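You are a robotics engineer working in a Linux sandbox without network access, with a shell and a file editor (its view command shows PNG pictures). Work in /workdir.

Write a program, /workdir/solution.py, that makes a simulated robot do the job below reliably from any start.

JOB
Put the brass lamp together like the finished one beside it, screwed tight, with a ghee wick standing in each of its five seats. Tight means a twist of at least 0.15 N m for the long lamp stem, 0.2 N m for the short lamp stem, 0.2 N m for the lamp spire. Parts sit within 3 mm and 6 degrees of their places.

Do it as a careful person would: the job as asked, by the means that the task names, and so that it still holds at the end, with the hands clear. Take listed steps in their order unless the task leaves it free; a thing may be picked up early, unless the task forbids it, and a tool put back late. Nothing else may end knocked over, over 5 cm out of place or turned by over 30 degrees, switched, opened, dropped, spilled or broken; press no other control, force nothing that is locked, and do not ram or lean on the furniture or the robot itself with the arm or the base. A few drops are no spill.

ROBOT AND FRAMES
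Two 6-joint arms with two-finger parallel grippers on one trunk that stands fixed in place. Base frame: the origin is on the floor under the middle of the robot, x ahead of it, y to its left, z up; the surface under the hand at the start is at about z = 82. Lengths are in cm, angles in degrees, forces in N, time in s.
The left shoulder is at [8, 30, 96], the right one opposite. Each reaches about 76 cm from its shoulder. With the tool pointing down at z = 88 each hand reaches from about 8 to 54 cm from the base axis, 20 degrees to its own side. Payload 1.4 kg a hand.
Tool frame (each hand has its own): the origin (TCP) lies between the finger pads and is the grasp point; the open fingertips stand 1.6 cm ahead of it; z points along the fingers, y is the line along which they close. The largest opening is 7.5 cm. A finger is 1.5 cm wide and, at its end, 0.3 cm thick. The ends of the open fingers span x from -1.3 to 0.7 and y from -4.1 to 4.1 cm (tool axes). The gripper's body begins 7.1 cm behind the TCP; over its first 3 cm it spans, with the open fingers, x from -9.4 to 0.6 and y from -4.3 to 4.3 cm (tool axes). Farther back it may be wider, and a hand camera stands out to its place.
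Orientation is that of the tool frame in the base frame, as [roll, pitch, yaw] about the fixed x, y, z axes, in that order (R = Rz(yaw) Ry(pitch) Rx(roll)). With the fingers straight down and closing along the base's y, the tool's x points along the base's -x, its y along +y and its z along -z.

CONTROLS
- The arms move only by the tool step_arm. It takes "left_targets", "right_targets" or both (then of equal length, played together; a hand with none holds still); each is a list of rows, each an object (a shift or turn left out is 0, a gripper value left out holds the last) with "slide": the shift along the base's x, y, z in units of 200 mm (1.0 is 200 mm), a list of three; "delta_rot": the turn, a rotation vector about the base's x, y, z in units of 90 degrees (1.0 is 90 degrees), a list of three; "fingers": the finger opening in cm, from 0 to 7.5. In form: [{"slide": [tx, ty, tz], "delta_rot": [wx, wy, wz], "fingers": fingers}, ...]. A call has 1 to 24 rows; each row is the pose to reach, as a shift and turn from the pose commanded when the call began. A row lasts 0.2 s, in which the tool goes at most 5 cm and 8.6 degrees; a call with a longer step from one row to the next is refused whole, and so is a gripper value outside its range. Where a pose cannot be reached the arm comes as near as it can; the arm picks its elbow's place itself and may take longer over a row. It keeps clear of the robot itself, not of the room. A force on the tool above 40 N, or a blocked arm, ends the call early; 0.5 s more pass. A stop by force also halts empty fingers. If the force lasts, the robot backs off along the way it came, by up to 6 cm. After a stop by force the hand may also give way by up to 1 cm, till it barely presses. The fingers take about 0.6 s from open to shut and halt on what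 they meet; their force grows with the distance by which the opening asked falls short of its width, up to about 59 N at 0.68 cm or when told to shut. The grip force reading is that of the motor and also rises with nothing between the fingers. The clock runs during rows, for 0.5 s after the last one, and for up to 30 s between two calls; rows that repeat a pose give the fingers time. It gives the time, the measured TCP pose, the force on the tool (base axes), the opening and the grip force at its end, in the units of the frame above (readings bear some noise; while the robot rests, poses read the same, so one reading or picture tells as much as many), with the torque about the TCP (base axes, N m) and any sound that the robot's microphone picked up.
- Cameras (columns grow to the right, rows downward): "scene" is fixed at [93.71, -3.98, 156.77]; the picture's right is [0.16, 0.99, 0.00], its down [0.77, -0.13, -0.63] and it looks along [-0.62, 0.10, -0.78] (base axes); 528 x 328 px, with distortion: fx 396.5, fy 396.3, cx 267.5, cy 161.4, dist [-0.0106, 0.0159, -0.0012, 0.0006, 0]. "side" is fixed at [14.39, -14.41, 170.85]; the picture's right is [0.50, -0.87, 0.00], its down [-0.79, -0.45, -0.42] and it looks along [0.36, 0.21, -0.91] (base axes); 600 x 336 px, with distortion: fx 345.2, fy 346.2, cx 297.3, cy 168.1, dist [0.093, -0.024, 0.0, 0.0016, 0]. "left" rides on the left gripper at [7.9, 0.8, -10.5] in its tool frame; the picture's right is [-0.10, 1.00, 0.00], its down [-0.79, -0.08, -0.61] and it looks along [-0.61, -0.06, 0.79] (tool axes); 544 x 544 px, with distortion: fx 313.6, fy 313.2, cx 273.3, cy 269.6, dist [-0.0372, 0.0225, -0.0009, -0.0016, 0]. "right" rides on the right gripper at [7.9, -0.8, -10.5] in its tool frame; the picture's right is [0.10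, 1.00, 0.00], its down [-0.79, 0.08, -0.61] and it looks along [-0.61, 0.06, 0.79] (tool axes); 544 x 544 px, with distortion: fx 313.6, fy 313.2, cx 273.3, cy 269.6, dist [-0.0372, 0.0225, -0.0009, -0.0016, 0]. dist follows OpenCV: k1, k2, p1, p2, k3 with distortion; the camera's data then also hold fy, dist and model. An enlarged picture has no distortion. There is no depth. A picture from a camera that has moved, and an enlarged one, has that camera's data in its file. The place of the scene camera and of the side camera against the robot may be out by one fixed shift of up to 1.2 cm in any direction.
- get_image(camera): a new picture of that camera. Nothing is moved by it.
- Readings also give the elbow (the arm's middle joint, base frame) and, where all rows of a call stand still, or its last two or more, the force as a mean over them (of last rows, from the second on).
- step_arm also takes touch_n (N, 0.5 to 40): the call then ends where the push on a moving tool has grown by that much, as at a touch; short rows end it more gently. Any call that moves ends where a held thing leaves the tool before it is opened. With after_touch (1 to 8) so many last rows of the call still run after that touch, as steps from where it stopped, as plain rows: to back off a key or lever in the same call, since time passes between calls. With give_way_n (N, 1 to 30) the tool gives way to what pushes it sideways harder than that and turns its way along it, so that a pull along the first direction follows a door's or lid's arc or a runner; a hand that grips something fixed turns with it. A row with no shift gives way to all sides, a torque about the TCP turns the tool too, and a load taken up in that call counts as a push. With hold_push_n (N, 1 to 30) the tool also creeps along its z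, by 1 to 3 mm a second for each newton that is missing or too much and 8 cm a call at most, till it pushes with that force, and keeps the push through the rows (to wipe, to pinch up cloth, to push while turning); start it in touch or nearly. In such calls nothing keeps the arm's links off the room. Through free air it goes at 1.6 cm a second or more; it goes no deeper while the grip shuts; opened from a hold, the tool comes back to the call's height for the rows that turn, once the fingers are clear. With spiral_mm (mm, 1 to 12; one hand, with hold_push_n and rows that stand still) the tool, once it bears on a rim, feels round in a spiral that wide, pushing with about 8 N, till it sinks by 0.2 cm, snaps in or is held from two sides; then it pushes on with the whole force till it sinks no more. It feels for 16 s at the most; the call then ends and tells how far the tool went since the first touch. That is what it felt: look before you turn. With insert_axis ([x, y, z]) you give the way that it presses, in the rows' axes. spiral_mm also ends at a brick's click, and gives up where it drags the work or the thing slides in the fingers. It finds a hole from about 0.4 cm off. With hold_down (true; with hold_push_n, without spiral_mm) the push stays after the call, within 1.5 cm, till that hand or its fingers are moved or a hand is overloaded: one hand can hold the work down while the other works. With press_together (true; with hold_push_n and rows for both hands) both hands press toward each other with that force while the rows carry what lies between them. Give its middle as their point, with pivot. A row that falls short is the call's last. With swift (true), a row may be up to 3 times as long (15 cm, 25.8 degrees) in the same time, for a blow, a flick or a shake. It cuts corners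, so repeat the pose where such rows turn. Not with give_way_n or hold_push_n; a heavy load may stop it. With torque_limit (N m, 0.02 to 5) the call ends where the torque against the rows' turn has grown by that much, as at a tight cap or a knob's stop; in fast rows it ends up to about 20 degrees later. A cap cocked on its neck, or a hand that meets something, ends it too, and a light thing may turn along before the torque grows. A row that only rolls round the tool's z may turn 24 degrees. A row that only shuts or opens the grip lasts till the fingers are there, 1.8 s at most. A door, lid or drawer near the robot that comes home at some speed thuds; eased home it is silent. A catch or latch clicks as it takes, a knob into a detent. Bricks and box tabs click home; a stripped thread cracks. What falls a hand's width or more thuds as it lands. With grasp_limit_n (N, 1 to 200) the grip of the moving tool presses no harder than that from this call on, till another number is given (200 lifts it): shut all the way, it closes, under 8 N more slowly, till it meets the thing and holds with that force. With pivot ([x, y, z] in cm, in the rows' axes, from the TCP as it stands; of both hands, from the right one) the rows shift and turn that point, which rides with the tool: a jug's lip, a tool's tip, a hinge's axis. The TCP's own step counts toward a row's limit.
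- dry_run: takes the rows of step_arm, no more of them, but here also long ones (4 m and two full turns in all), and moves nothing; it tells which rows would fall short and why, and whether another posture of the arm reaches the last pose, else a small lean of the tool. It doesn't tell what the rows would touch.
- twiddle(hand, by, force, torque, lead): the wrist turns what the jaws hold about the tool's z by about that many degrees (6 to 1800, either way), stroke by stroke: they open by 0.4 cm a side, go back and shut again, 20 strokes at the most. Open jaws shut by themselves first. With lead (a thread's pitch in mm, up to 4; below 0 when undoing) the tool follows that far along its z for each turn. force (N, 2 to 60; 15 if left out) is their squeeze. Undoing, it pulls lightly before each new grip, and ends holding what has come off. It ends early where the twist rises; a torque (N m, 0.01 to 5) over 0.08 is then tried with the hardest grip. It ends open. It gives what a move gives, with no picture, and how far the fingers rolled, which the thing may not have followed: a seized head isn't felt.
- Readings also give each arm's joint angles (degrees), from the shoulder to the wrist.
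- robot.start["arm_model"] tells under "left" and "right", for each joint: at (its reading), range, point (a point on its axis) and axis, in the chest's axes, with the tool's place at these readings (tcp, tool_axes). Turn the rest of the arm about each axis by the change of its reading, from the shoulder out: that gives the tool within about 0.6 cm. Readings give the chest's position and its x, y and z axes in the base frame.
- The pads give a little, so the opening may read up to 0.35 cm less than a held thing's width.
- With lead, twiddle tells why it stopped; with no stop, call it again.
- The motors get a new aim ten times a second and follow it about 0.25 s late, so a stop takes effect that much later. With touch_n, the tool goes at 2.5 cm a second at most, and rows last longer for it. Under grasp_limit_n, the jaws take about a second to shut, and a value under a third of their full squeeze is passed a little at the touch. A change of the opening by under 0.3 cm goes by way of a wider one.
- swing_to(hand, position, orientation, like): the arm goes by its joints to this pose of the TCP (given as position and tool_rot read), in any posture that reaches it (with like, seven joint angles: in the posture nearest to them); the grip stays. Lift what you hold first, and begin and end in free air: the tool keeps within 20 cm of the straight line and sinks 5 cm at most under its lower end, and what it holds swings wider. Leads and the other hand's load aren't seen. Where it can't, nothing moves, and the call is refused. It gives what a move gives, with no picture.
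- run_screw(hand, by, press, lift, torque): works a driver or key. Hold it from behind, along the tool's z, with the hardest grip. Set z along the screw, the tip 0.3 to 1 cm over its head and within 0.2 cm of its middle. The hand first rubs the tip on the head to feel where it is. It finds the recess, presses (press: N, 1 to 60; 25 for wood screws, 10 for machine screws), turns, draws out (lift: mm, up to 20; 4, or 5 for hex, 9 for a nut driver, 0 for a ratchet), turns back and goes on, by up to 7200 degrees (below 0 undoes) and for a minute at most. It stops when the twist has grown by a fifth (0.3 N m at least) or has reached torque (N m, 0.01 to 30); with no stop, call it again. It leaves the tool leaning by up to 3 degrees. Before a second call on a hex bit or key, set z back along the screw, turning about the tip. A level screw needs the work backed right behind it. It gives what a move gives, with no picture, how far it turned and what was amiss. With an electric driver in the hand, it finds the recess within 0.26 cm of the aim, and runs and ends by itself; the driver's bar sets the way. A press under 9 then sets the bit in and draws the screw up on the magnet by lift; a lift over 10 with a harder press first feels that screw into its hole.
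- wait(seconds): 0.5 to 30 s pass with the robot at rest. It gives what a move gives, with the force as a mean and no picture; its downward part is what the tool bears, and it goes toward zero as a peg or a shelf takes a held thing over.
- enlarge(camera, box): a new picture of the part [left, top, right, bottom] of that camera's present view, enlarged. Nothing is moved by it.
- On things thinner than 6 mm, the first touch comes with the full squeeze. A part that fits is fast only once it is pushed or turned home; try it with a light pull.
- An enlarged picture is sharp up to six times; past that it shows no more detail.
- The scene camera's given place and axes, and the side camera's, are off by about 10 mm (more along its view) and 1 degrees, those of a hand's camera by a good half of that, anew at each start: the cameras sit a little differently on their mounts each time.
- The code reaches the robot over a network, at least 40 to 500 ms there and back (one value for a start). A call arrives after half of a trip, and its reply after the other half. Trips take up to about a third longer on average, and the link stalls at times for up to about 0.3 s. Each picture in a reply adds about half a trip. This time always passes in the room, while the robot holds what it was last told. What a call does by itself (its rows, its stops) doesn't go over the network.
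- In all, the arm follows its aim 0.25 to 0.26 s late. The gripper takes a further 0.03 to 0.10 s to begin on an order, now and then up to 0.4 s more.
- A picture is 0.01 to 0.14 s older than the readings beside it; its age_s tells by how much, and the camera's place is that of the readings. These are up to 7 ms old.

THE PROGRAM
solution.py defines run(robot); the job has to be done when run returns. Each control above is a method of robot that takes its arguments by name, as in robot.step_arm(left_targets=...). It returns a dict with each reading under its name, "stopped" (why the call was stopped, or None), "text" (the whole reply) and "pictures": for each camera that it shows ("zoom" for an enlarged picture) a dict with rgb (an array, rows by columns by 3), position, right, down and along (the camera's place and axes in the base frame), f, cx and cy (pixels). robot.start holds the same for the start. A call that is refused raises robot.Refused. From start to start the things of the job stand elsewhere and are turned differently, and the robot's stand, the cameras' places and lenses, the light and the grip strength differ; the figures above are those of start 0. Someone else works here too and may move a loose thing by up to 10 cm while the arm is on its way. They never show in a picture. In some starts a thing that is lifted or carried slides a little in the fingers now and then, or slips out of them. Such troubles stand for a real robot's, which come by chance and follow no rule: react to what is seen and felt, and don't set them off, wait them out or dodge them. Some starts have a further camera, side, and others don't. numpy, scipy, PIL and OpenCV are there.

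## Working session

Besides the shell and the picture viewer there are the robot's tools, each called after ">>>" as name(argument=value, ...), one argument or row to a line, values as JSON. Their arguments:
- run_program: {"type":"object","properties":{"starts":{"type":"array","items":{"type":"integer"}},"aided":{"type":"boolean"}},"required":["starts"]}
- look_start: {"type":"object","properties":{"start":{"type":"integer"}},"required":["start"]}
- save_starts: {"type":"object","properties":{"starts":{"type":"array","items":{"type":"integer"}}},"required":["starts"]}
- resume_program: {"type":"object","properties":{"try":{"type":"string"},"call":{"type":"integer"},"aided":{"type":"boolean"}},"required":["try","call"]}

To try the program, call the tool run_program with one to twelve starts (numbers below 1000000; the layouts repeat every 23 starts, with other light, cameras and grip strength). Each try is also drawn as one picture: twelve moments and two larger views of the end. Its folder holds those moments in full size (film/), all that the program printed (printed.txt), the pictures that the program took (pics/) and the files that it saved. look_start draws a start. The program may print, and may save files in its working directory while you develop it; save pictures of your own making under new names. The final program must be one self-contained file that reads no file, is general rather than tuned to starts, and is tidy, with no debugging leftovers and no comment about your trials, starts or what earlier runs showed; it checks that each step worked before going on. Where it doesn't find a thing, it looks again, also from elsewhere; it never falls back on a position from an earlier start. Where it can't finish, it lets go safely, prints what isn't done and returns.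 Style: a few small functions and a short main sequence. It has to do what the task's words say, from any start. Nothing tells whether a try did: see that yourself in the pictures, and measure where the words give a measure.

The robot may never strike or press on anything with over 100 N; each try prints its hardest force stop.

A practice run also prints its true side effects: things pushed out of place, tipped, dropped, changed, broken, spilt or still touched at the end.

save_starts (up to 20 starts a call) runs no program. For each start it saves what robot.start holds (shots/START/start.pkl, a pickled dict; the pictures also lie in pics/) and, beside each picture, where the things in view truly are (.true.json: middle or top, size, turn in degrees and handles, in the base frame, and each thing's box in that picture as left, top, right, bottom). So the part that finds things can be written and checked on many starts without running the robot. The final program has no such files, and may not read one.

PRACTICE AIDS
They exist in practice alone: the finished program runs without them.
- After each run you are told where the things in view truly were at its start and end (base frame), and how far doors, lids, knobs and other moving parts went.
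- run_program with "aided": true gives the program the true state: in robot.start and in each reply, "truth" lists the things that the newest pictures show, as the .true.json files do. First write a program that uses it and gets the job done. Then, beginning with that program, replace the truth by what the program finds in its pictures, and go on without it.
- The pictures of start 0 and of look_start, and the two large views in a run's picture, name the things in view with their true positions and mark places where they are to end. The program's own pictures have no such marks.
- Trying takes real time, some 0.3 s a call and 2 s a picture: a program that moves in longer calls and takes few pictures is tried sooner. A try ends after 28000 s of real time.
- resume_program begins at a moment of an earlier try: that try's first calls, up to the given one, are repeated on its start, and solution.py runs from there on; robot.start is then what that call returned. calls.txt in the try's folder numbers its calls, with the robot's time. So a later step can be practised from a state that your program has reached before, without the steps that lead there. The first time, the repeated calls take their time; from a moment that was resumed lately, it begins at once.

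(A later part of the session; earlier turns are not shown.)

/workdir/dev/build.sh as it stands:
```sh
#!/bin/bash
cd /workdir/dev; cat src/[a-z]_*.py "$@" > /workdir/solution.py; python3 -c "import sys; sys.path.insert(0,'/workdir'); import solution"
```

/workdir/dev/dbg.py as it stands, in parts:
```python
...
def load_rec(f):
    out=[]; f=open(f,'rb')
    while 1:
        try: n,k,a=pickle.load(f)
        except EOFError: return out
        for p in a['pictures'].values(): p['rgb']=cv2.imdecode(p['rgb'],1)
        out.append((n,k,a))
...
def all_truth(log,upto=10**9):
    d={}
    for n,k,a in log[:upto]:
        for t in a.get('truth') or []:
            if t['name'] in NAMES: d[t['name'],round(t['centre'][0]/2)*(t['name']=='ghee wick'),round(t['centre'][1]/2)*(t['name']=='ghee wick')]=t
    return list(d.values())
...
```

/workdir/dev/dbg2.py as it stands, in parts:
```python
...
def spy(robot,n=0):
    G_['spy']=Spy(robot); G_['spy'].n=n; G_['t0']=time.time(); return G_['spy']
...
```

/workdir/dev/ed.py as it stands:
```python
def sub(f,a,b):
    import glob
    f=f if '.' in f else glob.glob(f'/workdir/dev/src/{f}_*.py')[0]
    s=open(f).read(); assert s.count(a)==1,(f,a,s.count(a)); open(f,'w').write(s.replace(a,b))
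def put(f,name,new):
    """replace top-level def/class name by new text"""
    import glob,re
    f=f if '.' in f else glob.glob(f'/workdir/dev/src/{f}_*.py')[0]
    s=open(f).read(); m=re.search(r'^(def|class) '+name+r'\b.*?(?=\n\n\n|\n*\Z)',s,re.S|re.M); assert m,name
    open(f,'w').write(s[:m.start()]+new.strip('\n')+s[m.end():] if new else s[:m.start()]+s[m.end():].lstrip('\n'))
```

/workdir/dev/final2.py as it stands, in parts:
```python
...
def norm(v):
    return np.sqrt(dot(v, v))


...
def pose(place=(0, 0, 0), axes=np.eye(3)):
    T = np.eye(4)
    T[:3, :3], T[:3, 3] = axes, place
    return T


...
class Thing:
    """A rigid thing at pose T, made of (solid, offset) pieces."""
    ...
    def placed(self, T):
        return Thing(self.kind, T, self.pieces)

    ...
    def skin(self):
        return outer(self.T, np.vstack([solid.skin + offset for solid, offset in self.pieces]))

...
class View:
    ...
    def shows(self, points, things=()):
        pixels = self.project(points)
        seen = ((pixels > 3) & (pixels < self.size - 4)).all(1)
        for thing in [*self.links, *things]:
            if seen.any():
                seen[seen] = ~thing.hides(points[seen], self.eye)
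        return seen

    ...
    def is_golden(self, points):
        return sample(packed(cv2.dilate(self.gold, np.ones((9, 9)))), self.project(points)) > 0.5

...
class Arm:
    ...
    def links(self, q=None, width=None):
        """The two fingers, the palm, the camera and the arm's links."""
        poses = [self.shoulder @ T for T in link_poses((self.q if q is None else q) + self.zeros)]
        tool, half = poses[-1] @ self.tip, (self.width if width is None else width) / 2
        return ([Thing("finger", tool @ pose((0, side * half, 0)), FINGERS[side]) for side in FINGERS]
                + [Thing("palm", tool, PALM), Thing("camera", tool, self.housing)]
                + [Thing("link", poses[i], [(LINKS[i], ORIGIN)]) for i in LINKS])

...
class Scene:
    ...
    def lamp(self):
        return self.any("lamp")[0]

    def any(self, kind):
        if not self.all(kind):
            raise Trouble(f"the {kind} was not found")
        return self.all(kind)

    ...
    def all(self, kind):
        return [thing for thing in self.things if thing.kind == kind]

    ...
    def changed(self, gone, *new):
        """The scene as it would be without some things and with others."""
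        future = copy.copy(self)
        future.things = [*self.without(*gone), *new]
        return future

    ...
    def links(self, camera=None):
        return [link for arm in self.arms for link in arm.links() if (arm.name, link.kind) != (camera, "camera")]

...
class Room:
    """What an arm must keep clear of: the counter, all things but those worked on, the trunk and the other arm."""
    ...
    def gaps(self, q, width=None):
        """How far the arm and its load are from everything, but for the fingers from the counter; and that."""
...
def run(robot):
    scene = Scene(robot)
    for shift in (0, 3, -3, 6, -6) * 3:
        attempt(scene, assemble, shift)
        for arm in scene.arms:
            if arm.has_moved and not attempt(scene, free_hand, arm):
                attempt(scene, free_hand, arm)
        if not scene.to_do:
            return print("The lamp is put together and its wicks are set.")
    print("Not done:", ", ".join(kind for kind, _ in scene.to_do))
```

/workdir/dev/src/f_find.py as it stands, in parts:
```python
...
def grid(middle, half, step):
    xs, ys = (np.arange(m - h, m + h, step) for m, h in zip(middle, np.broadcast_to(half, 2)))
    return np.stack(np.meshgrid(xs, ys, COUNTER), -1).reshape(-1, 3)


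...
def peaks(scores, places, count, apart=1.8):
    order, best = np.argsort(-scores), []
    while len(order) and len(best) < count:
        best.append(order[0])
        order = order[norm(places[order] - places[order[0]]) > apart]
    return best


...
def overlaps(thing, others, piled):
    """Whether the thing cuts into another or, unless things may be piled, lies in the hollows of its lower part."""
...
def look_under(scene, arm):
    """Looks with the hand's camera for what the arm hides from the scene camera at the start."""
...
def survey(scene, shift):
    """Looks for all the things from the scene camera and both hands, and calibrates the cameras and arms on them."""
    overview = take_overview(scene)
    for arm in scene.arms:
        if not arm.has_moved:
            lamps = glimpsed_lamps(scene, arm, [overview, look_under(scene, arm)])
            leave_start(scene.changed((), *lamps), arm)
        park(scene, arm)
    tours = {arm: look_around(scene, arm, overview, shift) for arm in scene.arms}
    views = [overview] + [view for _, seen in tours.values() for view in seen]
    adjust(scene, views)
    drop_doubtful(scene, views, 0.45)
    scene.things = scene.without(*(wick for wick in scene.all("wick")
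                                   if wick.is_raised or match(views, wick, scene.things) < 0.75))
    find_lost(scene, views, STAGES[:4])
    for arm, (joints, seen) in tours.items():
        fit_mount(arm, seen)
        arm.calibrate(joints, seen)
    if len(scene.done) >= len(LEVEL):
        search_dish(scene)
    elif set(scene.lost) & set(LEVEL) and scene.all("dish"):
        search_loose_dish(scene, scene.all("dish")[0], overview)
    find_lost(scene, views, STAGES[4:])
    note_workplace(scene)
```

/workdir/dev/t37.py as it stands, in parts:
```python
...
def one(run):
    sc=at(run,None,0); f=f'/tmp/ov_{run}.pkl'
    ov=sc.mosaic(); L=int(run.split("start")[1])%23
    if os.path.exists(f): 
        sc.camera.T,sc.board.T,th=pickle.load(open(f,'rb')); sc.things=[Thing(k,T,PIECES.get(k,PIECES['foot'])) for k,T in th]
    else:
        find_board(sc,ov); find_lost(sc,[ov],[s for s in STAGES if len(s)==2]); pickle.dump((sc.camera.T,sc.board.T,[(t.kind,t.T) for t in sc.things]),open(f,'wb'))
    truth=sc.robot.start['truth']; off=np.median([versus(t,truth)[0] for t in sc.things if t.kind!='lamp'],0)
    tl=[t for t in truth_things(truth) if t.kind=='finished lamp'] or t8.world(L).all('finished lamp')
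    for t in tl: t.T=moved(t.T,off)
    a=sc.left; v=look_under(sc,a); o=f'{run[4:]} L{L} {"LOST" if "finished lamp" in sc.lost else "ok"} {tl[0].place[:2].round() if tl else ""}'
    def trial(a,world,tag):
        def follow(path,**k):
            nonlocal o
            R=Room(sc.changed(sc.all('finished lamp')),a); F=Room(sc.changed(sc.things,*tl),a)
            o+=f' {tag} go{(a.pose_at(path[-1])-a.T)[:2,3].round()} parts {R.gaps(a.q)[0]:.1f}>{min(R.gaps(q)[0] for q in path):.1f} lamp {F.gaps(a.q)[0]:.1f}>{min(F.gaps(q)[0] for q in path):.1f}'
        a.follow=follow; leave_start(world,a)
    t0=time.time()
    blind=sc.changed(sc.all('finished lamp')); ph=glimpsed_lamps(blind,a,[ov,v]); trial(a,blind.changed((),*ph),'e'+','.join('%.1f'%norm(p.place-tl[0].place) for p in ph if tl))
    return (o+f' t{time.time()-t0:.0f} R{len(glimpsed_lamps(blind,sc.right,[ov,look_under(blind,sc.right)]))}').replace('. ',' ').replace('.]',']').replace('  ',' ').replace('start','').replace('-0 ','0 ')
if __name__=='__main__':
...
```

```bash
cd /workdir/dev && python3 - <<'E'
from ed import sub, put
put('f','glimpsed_lamps','''
def glimpsed_lamps(scene, arm, overview, hand_view):
    """While too little of the finished lamp shows to fit it: where near the hand the golden patches suggest it."""
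    places, scores = grid(arm.links()[2].skin().mean(0)[:2], 20, 1.5), 0
    for view, least_share in ((overview, 0.5), (hand_view, 0.1)):
        for offset in Thing("finished lamp", pose()).skin()[::23] * (0.85, 0.85, 1):
            scores += view.shows(places + offset, scene.things) * (view.is_golden(places + offset) - least_share)
    lamps = [Thing("finished lamp", pose(places[i])) for i in peaks(scores, places, 5, 3) if scores[i] > 0]
    return [lamp for lamp in lamps if lamp.kind in scene.lost and not overlaps(lamp, scene.all("lamp"), False)
            and Room(scene.changed(scene.things, lamp), arm).gaps(arm.q)[0] > -1]
''')
sub('f','glimpsed_lamps(scene, arm, [overview, look_under(scene, arm)])','glimpsed_lamps(scene, arm, overview, look_under(scene, arm))')
sub('t37.py','blind,a,[ov,v]','blind,a,ov,v'); sub('t37.py','[ov,look_under(blind,sc.right)]','ov,look_under(blind,sc.right)')
sub('t37.py',"'%.1f'%norm(p.place","'%.0f'%norm(p.place")
E
./build.sh dbg.py dbg2.py; OMP_NUM_THREADS=1 timeout 570 python3 t37.py 020 021 023 025 027 032
```

```text
52 L6 ok [60 44] e3,4,5,1,36 go[-5 0] parts 3.0>4.0 lamp 2.4>3.0 t4 R1
55 L9 ok [51 44] e1,2,4,5,3 go[-7 -4] parts 0.6>1.1 lamp 1.9>2.3 t4 R0
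63 L17 ok [52 42] e1,3,3,5,4 go[0 -8] parts 6.0>6.0 lamp 0.7>1.3 t4 R0
73 L4 LOST [51 45] e3,22 go[-5 0] parts 4.4>5.0 lamp 3.0>1.5 t2 R0
81 L12 ok [57 45] e1,3,4,5,6 go[ 4 -7] parts 2.6>2.0 lamp 3.0>3.4 t4 R0
82 L13 ok [51 51] e1,5,4,9,6 go[0 -5] parts 3.7>2.1 lamp 6.0>6.0 t4 R1
85 L16 LOST [54 49] e2,2,3,5,36 go[-8 0] parts 1.6>1.7 lamp 5.4>5.8 t4 R0
91 L22 ok [47 35] e1,4,3,2,7 go[-2 -4] parts 4.8>1.8 lamp 1.4>2.1 t4 R1
100 L8 ok [52 41] e1,4,2,4,7 go[-4 -7] parts 6.0>2.4 lamp 0.2>0.3 t4 R4
103 L11 LOST [54 34] e7,5,4 go[-5 0] parts 4.9>5.0 lamp 1.2>1.7 t3 R0
106 L14 ok [59 34] e1,4,4,3,3 go[-4 -7] parts 5.4>5.1 lamp 1.1>1.4 t3 R0
107 L15 ok [48 41] e3,0,4,6,5 go[-4 -7] parts 5.1>2.1 lamp 0.4>0.9 t4 R1
110 L18 LOST [55 40] e2,24,5,18,16 go[ 0 -8] parts 3.7>3.7 lamp 0.8>1.4 t4 R0
92 L0 LOST [55 45] e4,5,4 go[ 0 -8] parts 6.0>5.6 lamp 2.3>3.2 t3 R0
93 L1 LOST [43 50] e4,8,2,8 go[ 0 -8] parts 2.6>2.6 lamp 4.2>5.0 t4 R2
94 L2 ok [46 44] e1,3,4,5,7 go[ 4 -7] parts 3.4>2.9 lamp 2.1>2.9 t4 R0
49 L3 ok [54 51] e2,5,4,8,6 go[-5 0] parts 0.7>0.9 lamp 6.0>6.0 t4 R0
51 L5 ok [51 39] e1,2,5,5 go[-4 -7] parts 2.5>2.5 lamp -0.6>-0.3 t4 R1
56 L10 ok [52 38] e2,2,5,8 go[-4 -7] parts 1.0>1.4 lamp -0.5>0.3 t4 R0
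65 L19 ok [59 58] e44,9,42,6,39 go[0 0] parts 1.8>2.1 lamp 6.0>6.0 t4 R0
66 L20 LOST [48 55] e go[0 0] parts 5.0>5.2 lamp 6.0>6.0 t2 R0
101 L9 ok [53 44] e1,3,4,4 go[ 4 -7] parts 0.6>0.6 lamp 1.8>2.4 t3 R1
105 L13 ok [53 51] e1,4,8,6,4 go[-2 -1] parts 3.8>3.6 lamp 6.0>6.0 t3 R0
109 L17 LOST [51 42] e3,4,6 go[0 -8] parts 6.0>6.0 lamp 0.7>1.2 t3 R0
114 L22 ok [45 36] e1,3,3,4,4 go[0 -5] parts 5.1>1.3 lamp 1.5>2.0 t4 R0
119 L4 ok [54 45] e1,3,4,6,4 go[0 -8] parts 5.0>4.5 lamp 2.8>3.4 t4 R4
121 L6 ok [57 45] e1,3,3,6,5 go[-2 -4] parts 3.3>3.7 lamp 2.9>3.8 t3 R3
122 L7 ok [57 35] e1,3,3,5,5 go[-5 0] parts 2.2>2.3 lamp -0.1>-0.1 t4 R0
123 L8 ok [51 40] e1,3,4,5,3 go[-4 -7] parts 6.0>2.4 lamp 0.2>0.4 t4 R4
126 L11 LOST [55 33] e6,9,6,3,3 go[-2 0] parts 5.8>6.0 lamp 2.1>2.6 t4 R0
127 L12 ok [56 42] e0,3,4,3,4 go[ 3 -4] parts 1.9>1.6 lamp 1.3>1.9 t4 R0
129 L14 ok [60 35] e1,3,3,4,4 go[-8 0] parts 5.6>6.0 lamp 1.3>1.7 t4 R0
130 L15 ok [49 41] e2,4,2,4,5 go[-4 -7] parts 5.3>3.0 lamp 0.1>0.7 t4 R0
139 L1 LOST [42 49] e44 go[0 0] parts 3.4>3.6 lamp 5.0>4.3 t2 R0
140 L2 ok [47 44] e1,3,4,3,4 go[ 4 -7] parts 3.7>3.1 lamp 1.4>1.9 t4 R0
141 L3 ok [56 52] e1,3,5,6,6 go[-2 0] parts 1.3>1.9 lamp 6.0>6.0 t4 R0
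148 L10 LOST [51 40] e2,4,1,6,3 go[-4 -7] parts 2.1>2.5 lamp 0.4>0.6 t4 R0
207 L0 LOST [56 43] e1,3,3,10,13 go[-8 0] parts 1.7>1.7 lamp 1.4>1.7 t4 R0
```

```bash
cd /workdir/dev && python3 - <<'E'
from ed import sub, put
put('f','glimpsed_lamps','''
def glimpsed_lamps(scene, arm, overview, hand_view):
    """While too little of the finished lamp shows to fit it: where golden patches suggest it by the left hand."""
    if arm is not scene.left or scene.all("finished lamp"):
        return []
    lamp, places, scores = Thing("finished lamp", pose()), grid(arm.links()[2].skin().mean(0)[:2], 20, 1.5), 0
    for view, least_share in ((overview, 0.5), (hand_view, 0.1)):
        for offset in lamp.skin()[::23] * (0.85, 0.85, 1):
            scores += view.shows(places + offset, scene.things) * (view.is_golden(places + offset) - least_share)
    guesses = [lamp.placed(pose(places[i])) for i in peaks(scores, places, 5, 3) if scores[i] > 0]
    return [guess for guess in guesses if not overlaps(guess, scene.all("lamp"), False)
            and Room(scene.changed(scene.things, guess), arm).gaps(arm.q)[0] > -1]
''')
sub('i','(0, 3, -3, 6, -6) * 3','(0, 3, -3, 6, -6) * 4')
E
cat > exp12.py <<'E'


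def run(robot):
    r = spy(robot); sc = Scene(r); survey(sc, 0); print("lost", sc.lost)
    log = load_rec("rec.pkl"); a, b = all_truth(log, 10), all_truth(log)
    print("moved:", [(t["name"], t["centre"]) for t in a if not any(u["name"] == t["name"] and norm(np.subtract(u["centre"], t["centre"])) < 0.15 for u in b)],
          "first step", np.round(20 * np.array(log[10][1]["left_targets"][-1]["slide"])))
E
./build.sh dbg.py dbg2.py exp12.py
```

```text
(no output)
```

>>> run_program(
  starts=[148,109,110,207],
  aided=true,
)

```text
start 148: the program ran to its end; ended at 90 s after 39 calls; force stops 0; side effects: none; picture: runs/033_start148/film.png
truly, at the start (base frame, cm): lamp foot middle [54.8, 21.3, 84.2], turned -101.0 degrees; lamp collar middle [51.4, -12.2, 83.6], turned -89.0 degrees; oil dish middle [52.2, 2.0, 84.2], turned 5.0 degrees; ghee wick middle [37.1, 6.7, 84.5], turned -138.0 degrees; ghee wick middle [30.2, 8.8, 83.6], turned -33.0 degrees; ghee wick middle [29.6, -7.5, 83.6], turned 84.0 degrees; ghee wick middle [39.6, -8.3, 84.5], turned 69.0 degrees; ghee wick middle [36.6, -23.4, 83.6], turned 41.0 degrees; long lamp stem middle [60.4, -12.8, 87.7], turned -89.0 degrees; short lamp stem middle [29.7, -14.8, 86.3], turned 157.0 degrees; lamp spire middle [43.6, 26.8, 85.5], turned 97.0 degrees; finished brass lamp middle [51.2, 39.7, 95.1], turned -78.0 degrees; onion middle [48.0, -53.0, 85.9], turned -90.0 degrees; lamp board middle [50.2, -4.2, 82.4], turned -89.0 degrees; ginger root middle [41.0, -59.0, 83.4], turned -10.0 degrees; garlic bulb middle [51.0, -60.0, 84.6], turned -50.0 degrees
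truly, at the end (base frame, cm): lamp foot middle [54.8, 21.3, 84.2], turned -101.0 degrees; lamp collar middle [51.4, -12.2, 83.6], turned -89.0 degrees; oil dish middle [52.2, 2.0, 84.2], turned 5.0 degrees; ghee wick middle [37.1, 6.7, 84.5], turned -138.0 degrees; ghee wick middle [30.2, 8.8, 83.6], turned -33.0 degrees; ghee wick middle [29.6, -7.5, 83.6], turned 84.0 degrees; ghee wick middle [39.6, -8.3, 84.5], turned 69.0 degrees; ghee wick middle [36.6, -23.4, 83.6], turned 41.0 degrees; long lamp stem middle [60.4, -12.8, 87.7], turned -89.0 degrees; short lamp stem middle [29.7, -14.8, 86.3], turned 157.0 degrees; lamp spire middle [43.6, 26.8, 85.5], turned 97.0 degrees; finished brass lamp middle [51.2, 39.7, 95.1], turned -78.0 degrees; lamp board middle [50.2, -4.2, 82.4], turned -89.0 degrees; onion middle [48.0, -53.0, 85.9], turned -90.0 degrees; ginger root middle [41.0, -59.0, 83.4], turned -10.0 degrees
truly, parts that move: right burner knob turns from 0 (shut) to 180 (open) degrees: 0 at the start, 0 to 0 on the way, 0 at the end
lost []
moved: [] first step [-7. -4.  9.]

start 109: the program ran to its end; ended at 98 s after 39 calls; force stops 0; side effects: none; picture: runs/033_start109/film.png
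truly, at the start (base frame, cm): lamp foot middle [51.0, 21.4, 84.2], turned -34.0 degrees; lamp collar middle [52.5, -19.0, 83.6], turned -90.0 degrees; oil dish middle [59.6, -4.4, 84.2], turned -155.0 degrees; ghee wick middle [37.8, -3.3, 84.5], turned -17.0 degrees; ghee wick middle [35.3, -6.9, 83.1], turned -77.0 degrees; ghee wick middle [40.0, -11.0, 84.5], turned -90.0 degrees; ghee wick middle [40.0, -16.0, 84.5], turned -90.0 degrees; ghee wick middle [38.4, -29.0, 83.6], turned -15.0 degrees; long lamp stem middle [46.1, -23.0, 87.7], turned 82.0 degrees; short lamp stem middle [34.9, -16.5, 86.3], turned -39.0 degrees; lamp spire middle [45.7, 5.4, 85.5], turned 149.0 degrees; finished brass lamp middle [51.2, 41.2, 95.1], turned -70.0 degrees; lamp board middle [51.5, -11.0, 82.4], turned -90.0 degrees; onion middle [53.0, -58.0, 85.9], turned -90.0 degrees; ginger root middle [46.0, -64.0, 83.4], turned -10.0 degrees; left burner knob middle [76.6, 32.0, 87.3], turned to 0.0 degrees (shut 0.0, open 180.0)
truly, at the end (base frame, cm): lamp foot middle [51.0, 21.4, 84.2], turned -34.0 degrees; lamp collar middle [52.5, -19.0, 83.6], turned -90.0 degrees; oil dish middle [59.6, -4.4, 84.2], turned -155.0 degrees; ghee wick middle [37.8, -3.3, 84.5], turned -17.0 degrees; ghee wick middle [35.3, -6.9, 83.1], turned -77.0 degrees; ghee wick middle [40.0, -11.0, 84.5], turned -90.0 degrees; ghee wick middle [40.0, -16.0, 84.5], turned -90.0 degrees; ghee wick middle [38.4, -29.0, 83.6], turned -15.0 degrees; long lamp stem middle [46.1, -23.0, 87.7], turned 82.0 degrees; short lamp stem middle [34.9, -16.5, 86.3], turned -39.0 degrees; lamp spire middle [45.7, 5.4, 85.5], turned 149.0 degrees; finished brass lamp middle [51.2, 41.2, 95.1], turned -70.0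 degrees; lamp board middle [51.5, -11.0, 82.4], turned -90.0 degrees
truly, parts that move: left burner knob turns from 0 (shut) to 180 (open) degrees: 0 at the start, 0 to 0 on the way, 0 at the end
lost []
moved: [] first step [ 0. -8. 10.]

start 110: the program ran to its end; ended at 91 s after 39 calls; force stops 0; side effects: none; picture: runs/033_start110/film.png
truly, at the start (base frame, cm): lamp foot middle [54.4, 22.2, 84.2], turned 95.0 degrees; lamp collar middle [48.6, -12.9, 83.6], turned -94.0 degrees; oil dish middle [52.8, -1.4, 84.2], turned -74.0 degrees; ghee wick middle [32.3, 6.6, 83.6], turned 122.0 degrees; ghee wick middle [30.3, -3.7, 83.6], turned 21.0 degrees; ghee wick middle [36.7, -4.1, 84.5], turned -94.0 degrees; ghee wick middle [29.3, -8.3, 83.6], turned 53.0 degrees; ghee wick middle [40.8, -23.1, 83.6], turned -34.0 degrees; long lamp stem middle [54.4, -17.6, 87.7], turned -177.0 degrees; short lamp stem middle [32.9, 22.7, 86.3], turned 165.0 degrees; lamp spire middle [41.0, -14.0, 86.4], turned -158.0 degrees; finished brass lamp middle [54.1, 40.4, 95.1], turned -76.0 degrees; onion middle [48.0, -53.0, 85.9], turned -90.0 degrees; lamp board middle [48.2, -4.9, 82.4], turned -94.0 degrees; ginger root middle [41.0, -59.0, 83.4], turned -10.0 degrees; garlic bulb middle [51.0, -60.0, 84.6], turned -50.0 degrees
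truly, at the end (base frame, cm): lamp foot middle [54.4, 22.2, 84.2], turned 95.0 degrees; lamp collar middle [48.6, -12.9, 83.6], turned -94.0 degrees; oil dish middle [52.8, -1.4, 84.2], turned -74.0 degrees; ghee wick middle [32.3, 6.6, 83.6], turned 122.0 degrees; ghee wick middle [30.3, -3.7, 83.6], turned 21.0 degrees; ghee wick middle [36.7, -4.1, 84.5], turned -94.0 degrees; ghee wick middle [29.3, -8.3, 83.6], turned 53.0 degrees; ghee wick middle [40.8, -23.1, 83.6], turned -34.0 degrees; long lamp stem middle [54.4, -17.6, 87.7], turned -177.0 degrees; short lamp stem middle [32.9, 22.7, 86.3], turned 165.0 degrees; lamp spire middle [41.0, -14.0, 86.4], turned -158.0 degrees; finished brass lamp middle [54.1, 40.4, 95.1], turned -76.0 degrees; lamp board middle [48.2, -4.9, 82.4], turned -94.0 degrees; onion middle [48.0, -53.0, 85.9], turned -90.0 degrees; ginger root middle [41.0, -59.0, 83.4], turned -10.0 degrees
truly, parts that move: right burner knob turns from 0 (shut) to 180 (open) degrees: 0 at the start, 0 to 0 on the way, 0 at the end
lost []
moved: [] first step [ 0. -8.  9.]

start 207: the program ran to its end; ended at 95 s after 39 calls; force stops 0; side effects: none; picture: runs/033_start207/film.png
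truly, at the start (base frame, cm): lamp foot middle [54.4, 23.5, 84.2], turned 71.0 degrees; lamp collar middle [52.5, -14.0, 83.6], turned -90.0 degrees; oil dish middle [55.9, -2.2, 84.2], turned -70.0 degrees; ghee wick middle [39.0, 11.6, 83.6], turned -46.0 degrees; ghee wick middle [39.7, 1.7, 84.5], turned -69.0 degrees; ghee wick middle [42.4, -3.1, 84.5], turned 118.0 degrees; ghee wick middle [42.6, -11.3, 84.5], turned 125.0 degrees; ghee wick middle [39.0, -18.2, 84.5], turned -35.0 degrees; long lamp stem middle [60.1, -17.9, 87.7], turned 178.0 degrees; short lamp stem middle [39.0, 21.5, 86.3], turned 31.0 degrees; lamp spire middle [34.6, 1.9, 85.5], turned -158.0 degrees; finished brass lamp middle [53.3, 43.1, 95.1], turned -101.0 degrees; onion middle [53.0, -53.0, 85.9], turned -90.0 degrees; lamp board middle [51.5, -6.0, 82.4], turned -90.0 degrees; ginger root middle [46.0, -59.0, 83.4], turned -10.0 degrees; garlic bulb middle [56.0, -60.0, 84.6], turned -50.0 degrees
truly, at the end (base frame, cm): lamp foot middle [54.4, 23.5, 84.2], turned 71.0 degrees; lamp collar middle [52.5, -14.0, 83.6], turned -90.0 degrees; oil dish middle [55.9, -2.2, 84.2], turned -70.0 degrees; ghee wick middle [39.0, 11.6, 83.6], turned -46.0 degrees; ghee wick middle [39.7, 1.7, 84.5], turned -69.0 degrees; ghee wick middle [42.4, -3.1, 84.5], turned 118.0 degrees; ghee wick middle [42.6, -11.3, 84.5], turned 125.0 degrees; ghee wick middle [39.0, -18.2, 84.5], turned -35.0 degrees; long lamp stem middle [60.1, -17.9, 87.7], turned 178.0 degrees; short lamp stem middle [39.0, 21.5, 86.3], turned 31.0 degrees; lamp spire middle [34.6, 1.9, 85.5], turned -158.0 degrees; finished brass lamp middle [53.3, 43.1, 95.1], turned -101.0 degrees; lamp board middle [51.5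, -6.0, 82.4], turned -90.0 degrees; onion middle [53.0, -53.0, 85.9], turned -90.0 degrees; ginger root middle [46.0, -59.0, 83.4], turned -10.0 degrees
truly, parts that move: right burner knob turns from 0 (shut) to 180 (open) degrees: 0 at the start, 0 to 0 on the way, 0 at the end
lost []
moved: [] first step [-8.  0.  9.]
```

```bash
cd /workdir/dev && ./build.sh && cp ../solution.py final3.py && wc -l ../solution.py && awk 'length>120' ../solution.py | wc -l && grep -n -i -E "debug|pickle|open\(|truth|imwrite|\.save|start [0-9]|trial|run [0-9]" ../solution.py; python3 -m py_compile ../solution.py && echo ok; python3 -m pyflakes ../solution.py 2>/dev/null | head
```

```text
1800 ../solution.py
0
448:        trials = np.vstack([best, rng.multivariate_normal(best, cover, 1200)])
449:        poses = np.tile(start, (len(trials), 1, 1))
450:        poses[:, :3, :3] = turn((trials * spread)[:, 3:]) @ start[:3, :3]
451:        poses[:, :3, 3] += (trials * spread)[:, :3]
453:        scores = [np.zeros((len(trials), 1))]
460:        top = trials[np.argsort(0.002 * dot(trials, trials) - np.hstack(scores).mean(1))[:30]]
1698:        trials = [lamp.placed(moved(lamp.T, by=yaw * UP)) for yaw in yaws]
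1699:        edges = [[view.edges(trial, scene.without(lamp)) for view in views] for trial in trials]
1703:        lamp.T = trials[np.argmax(scores)].T
ok
```

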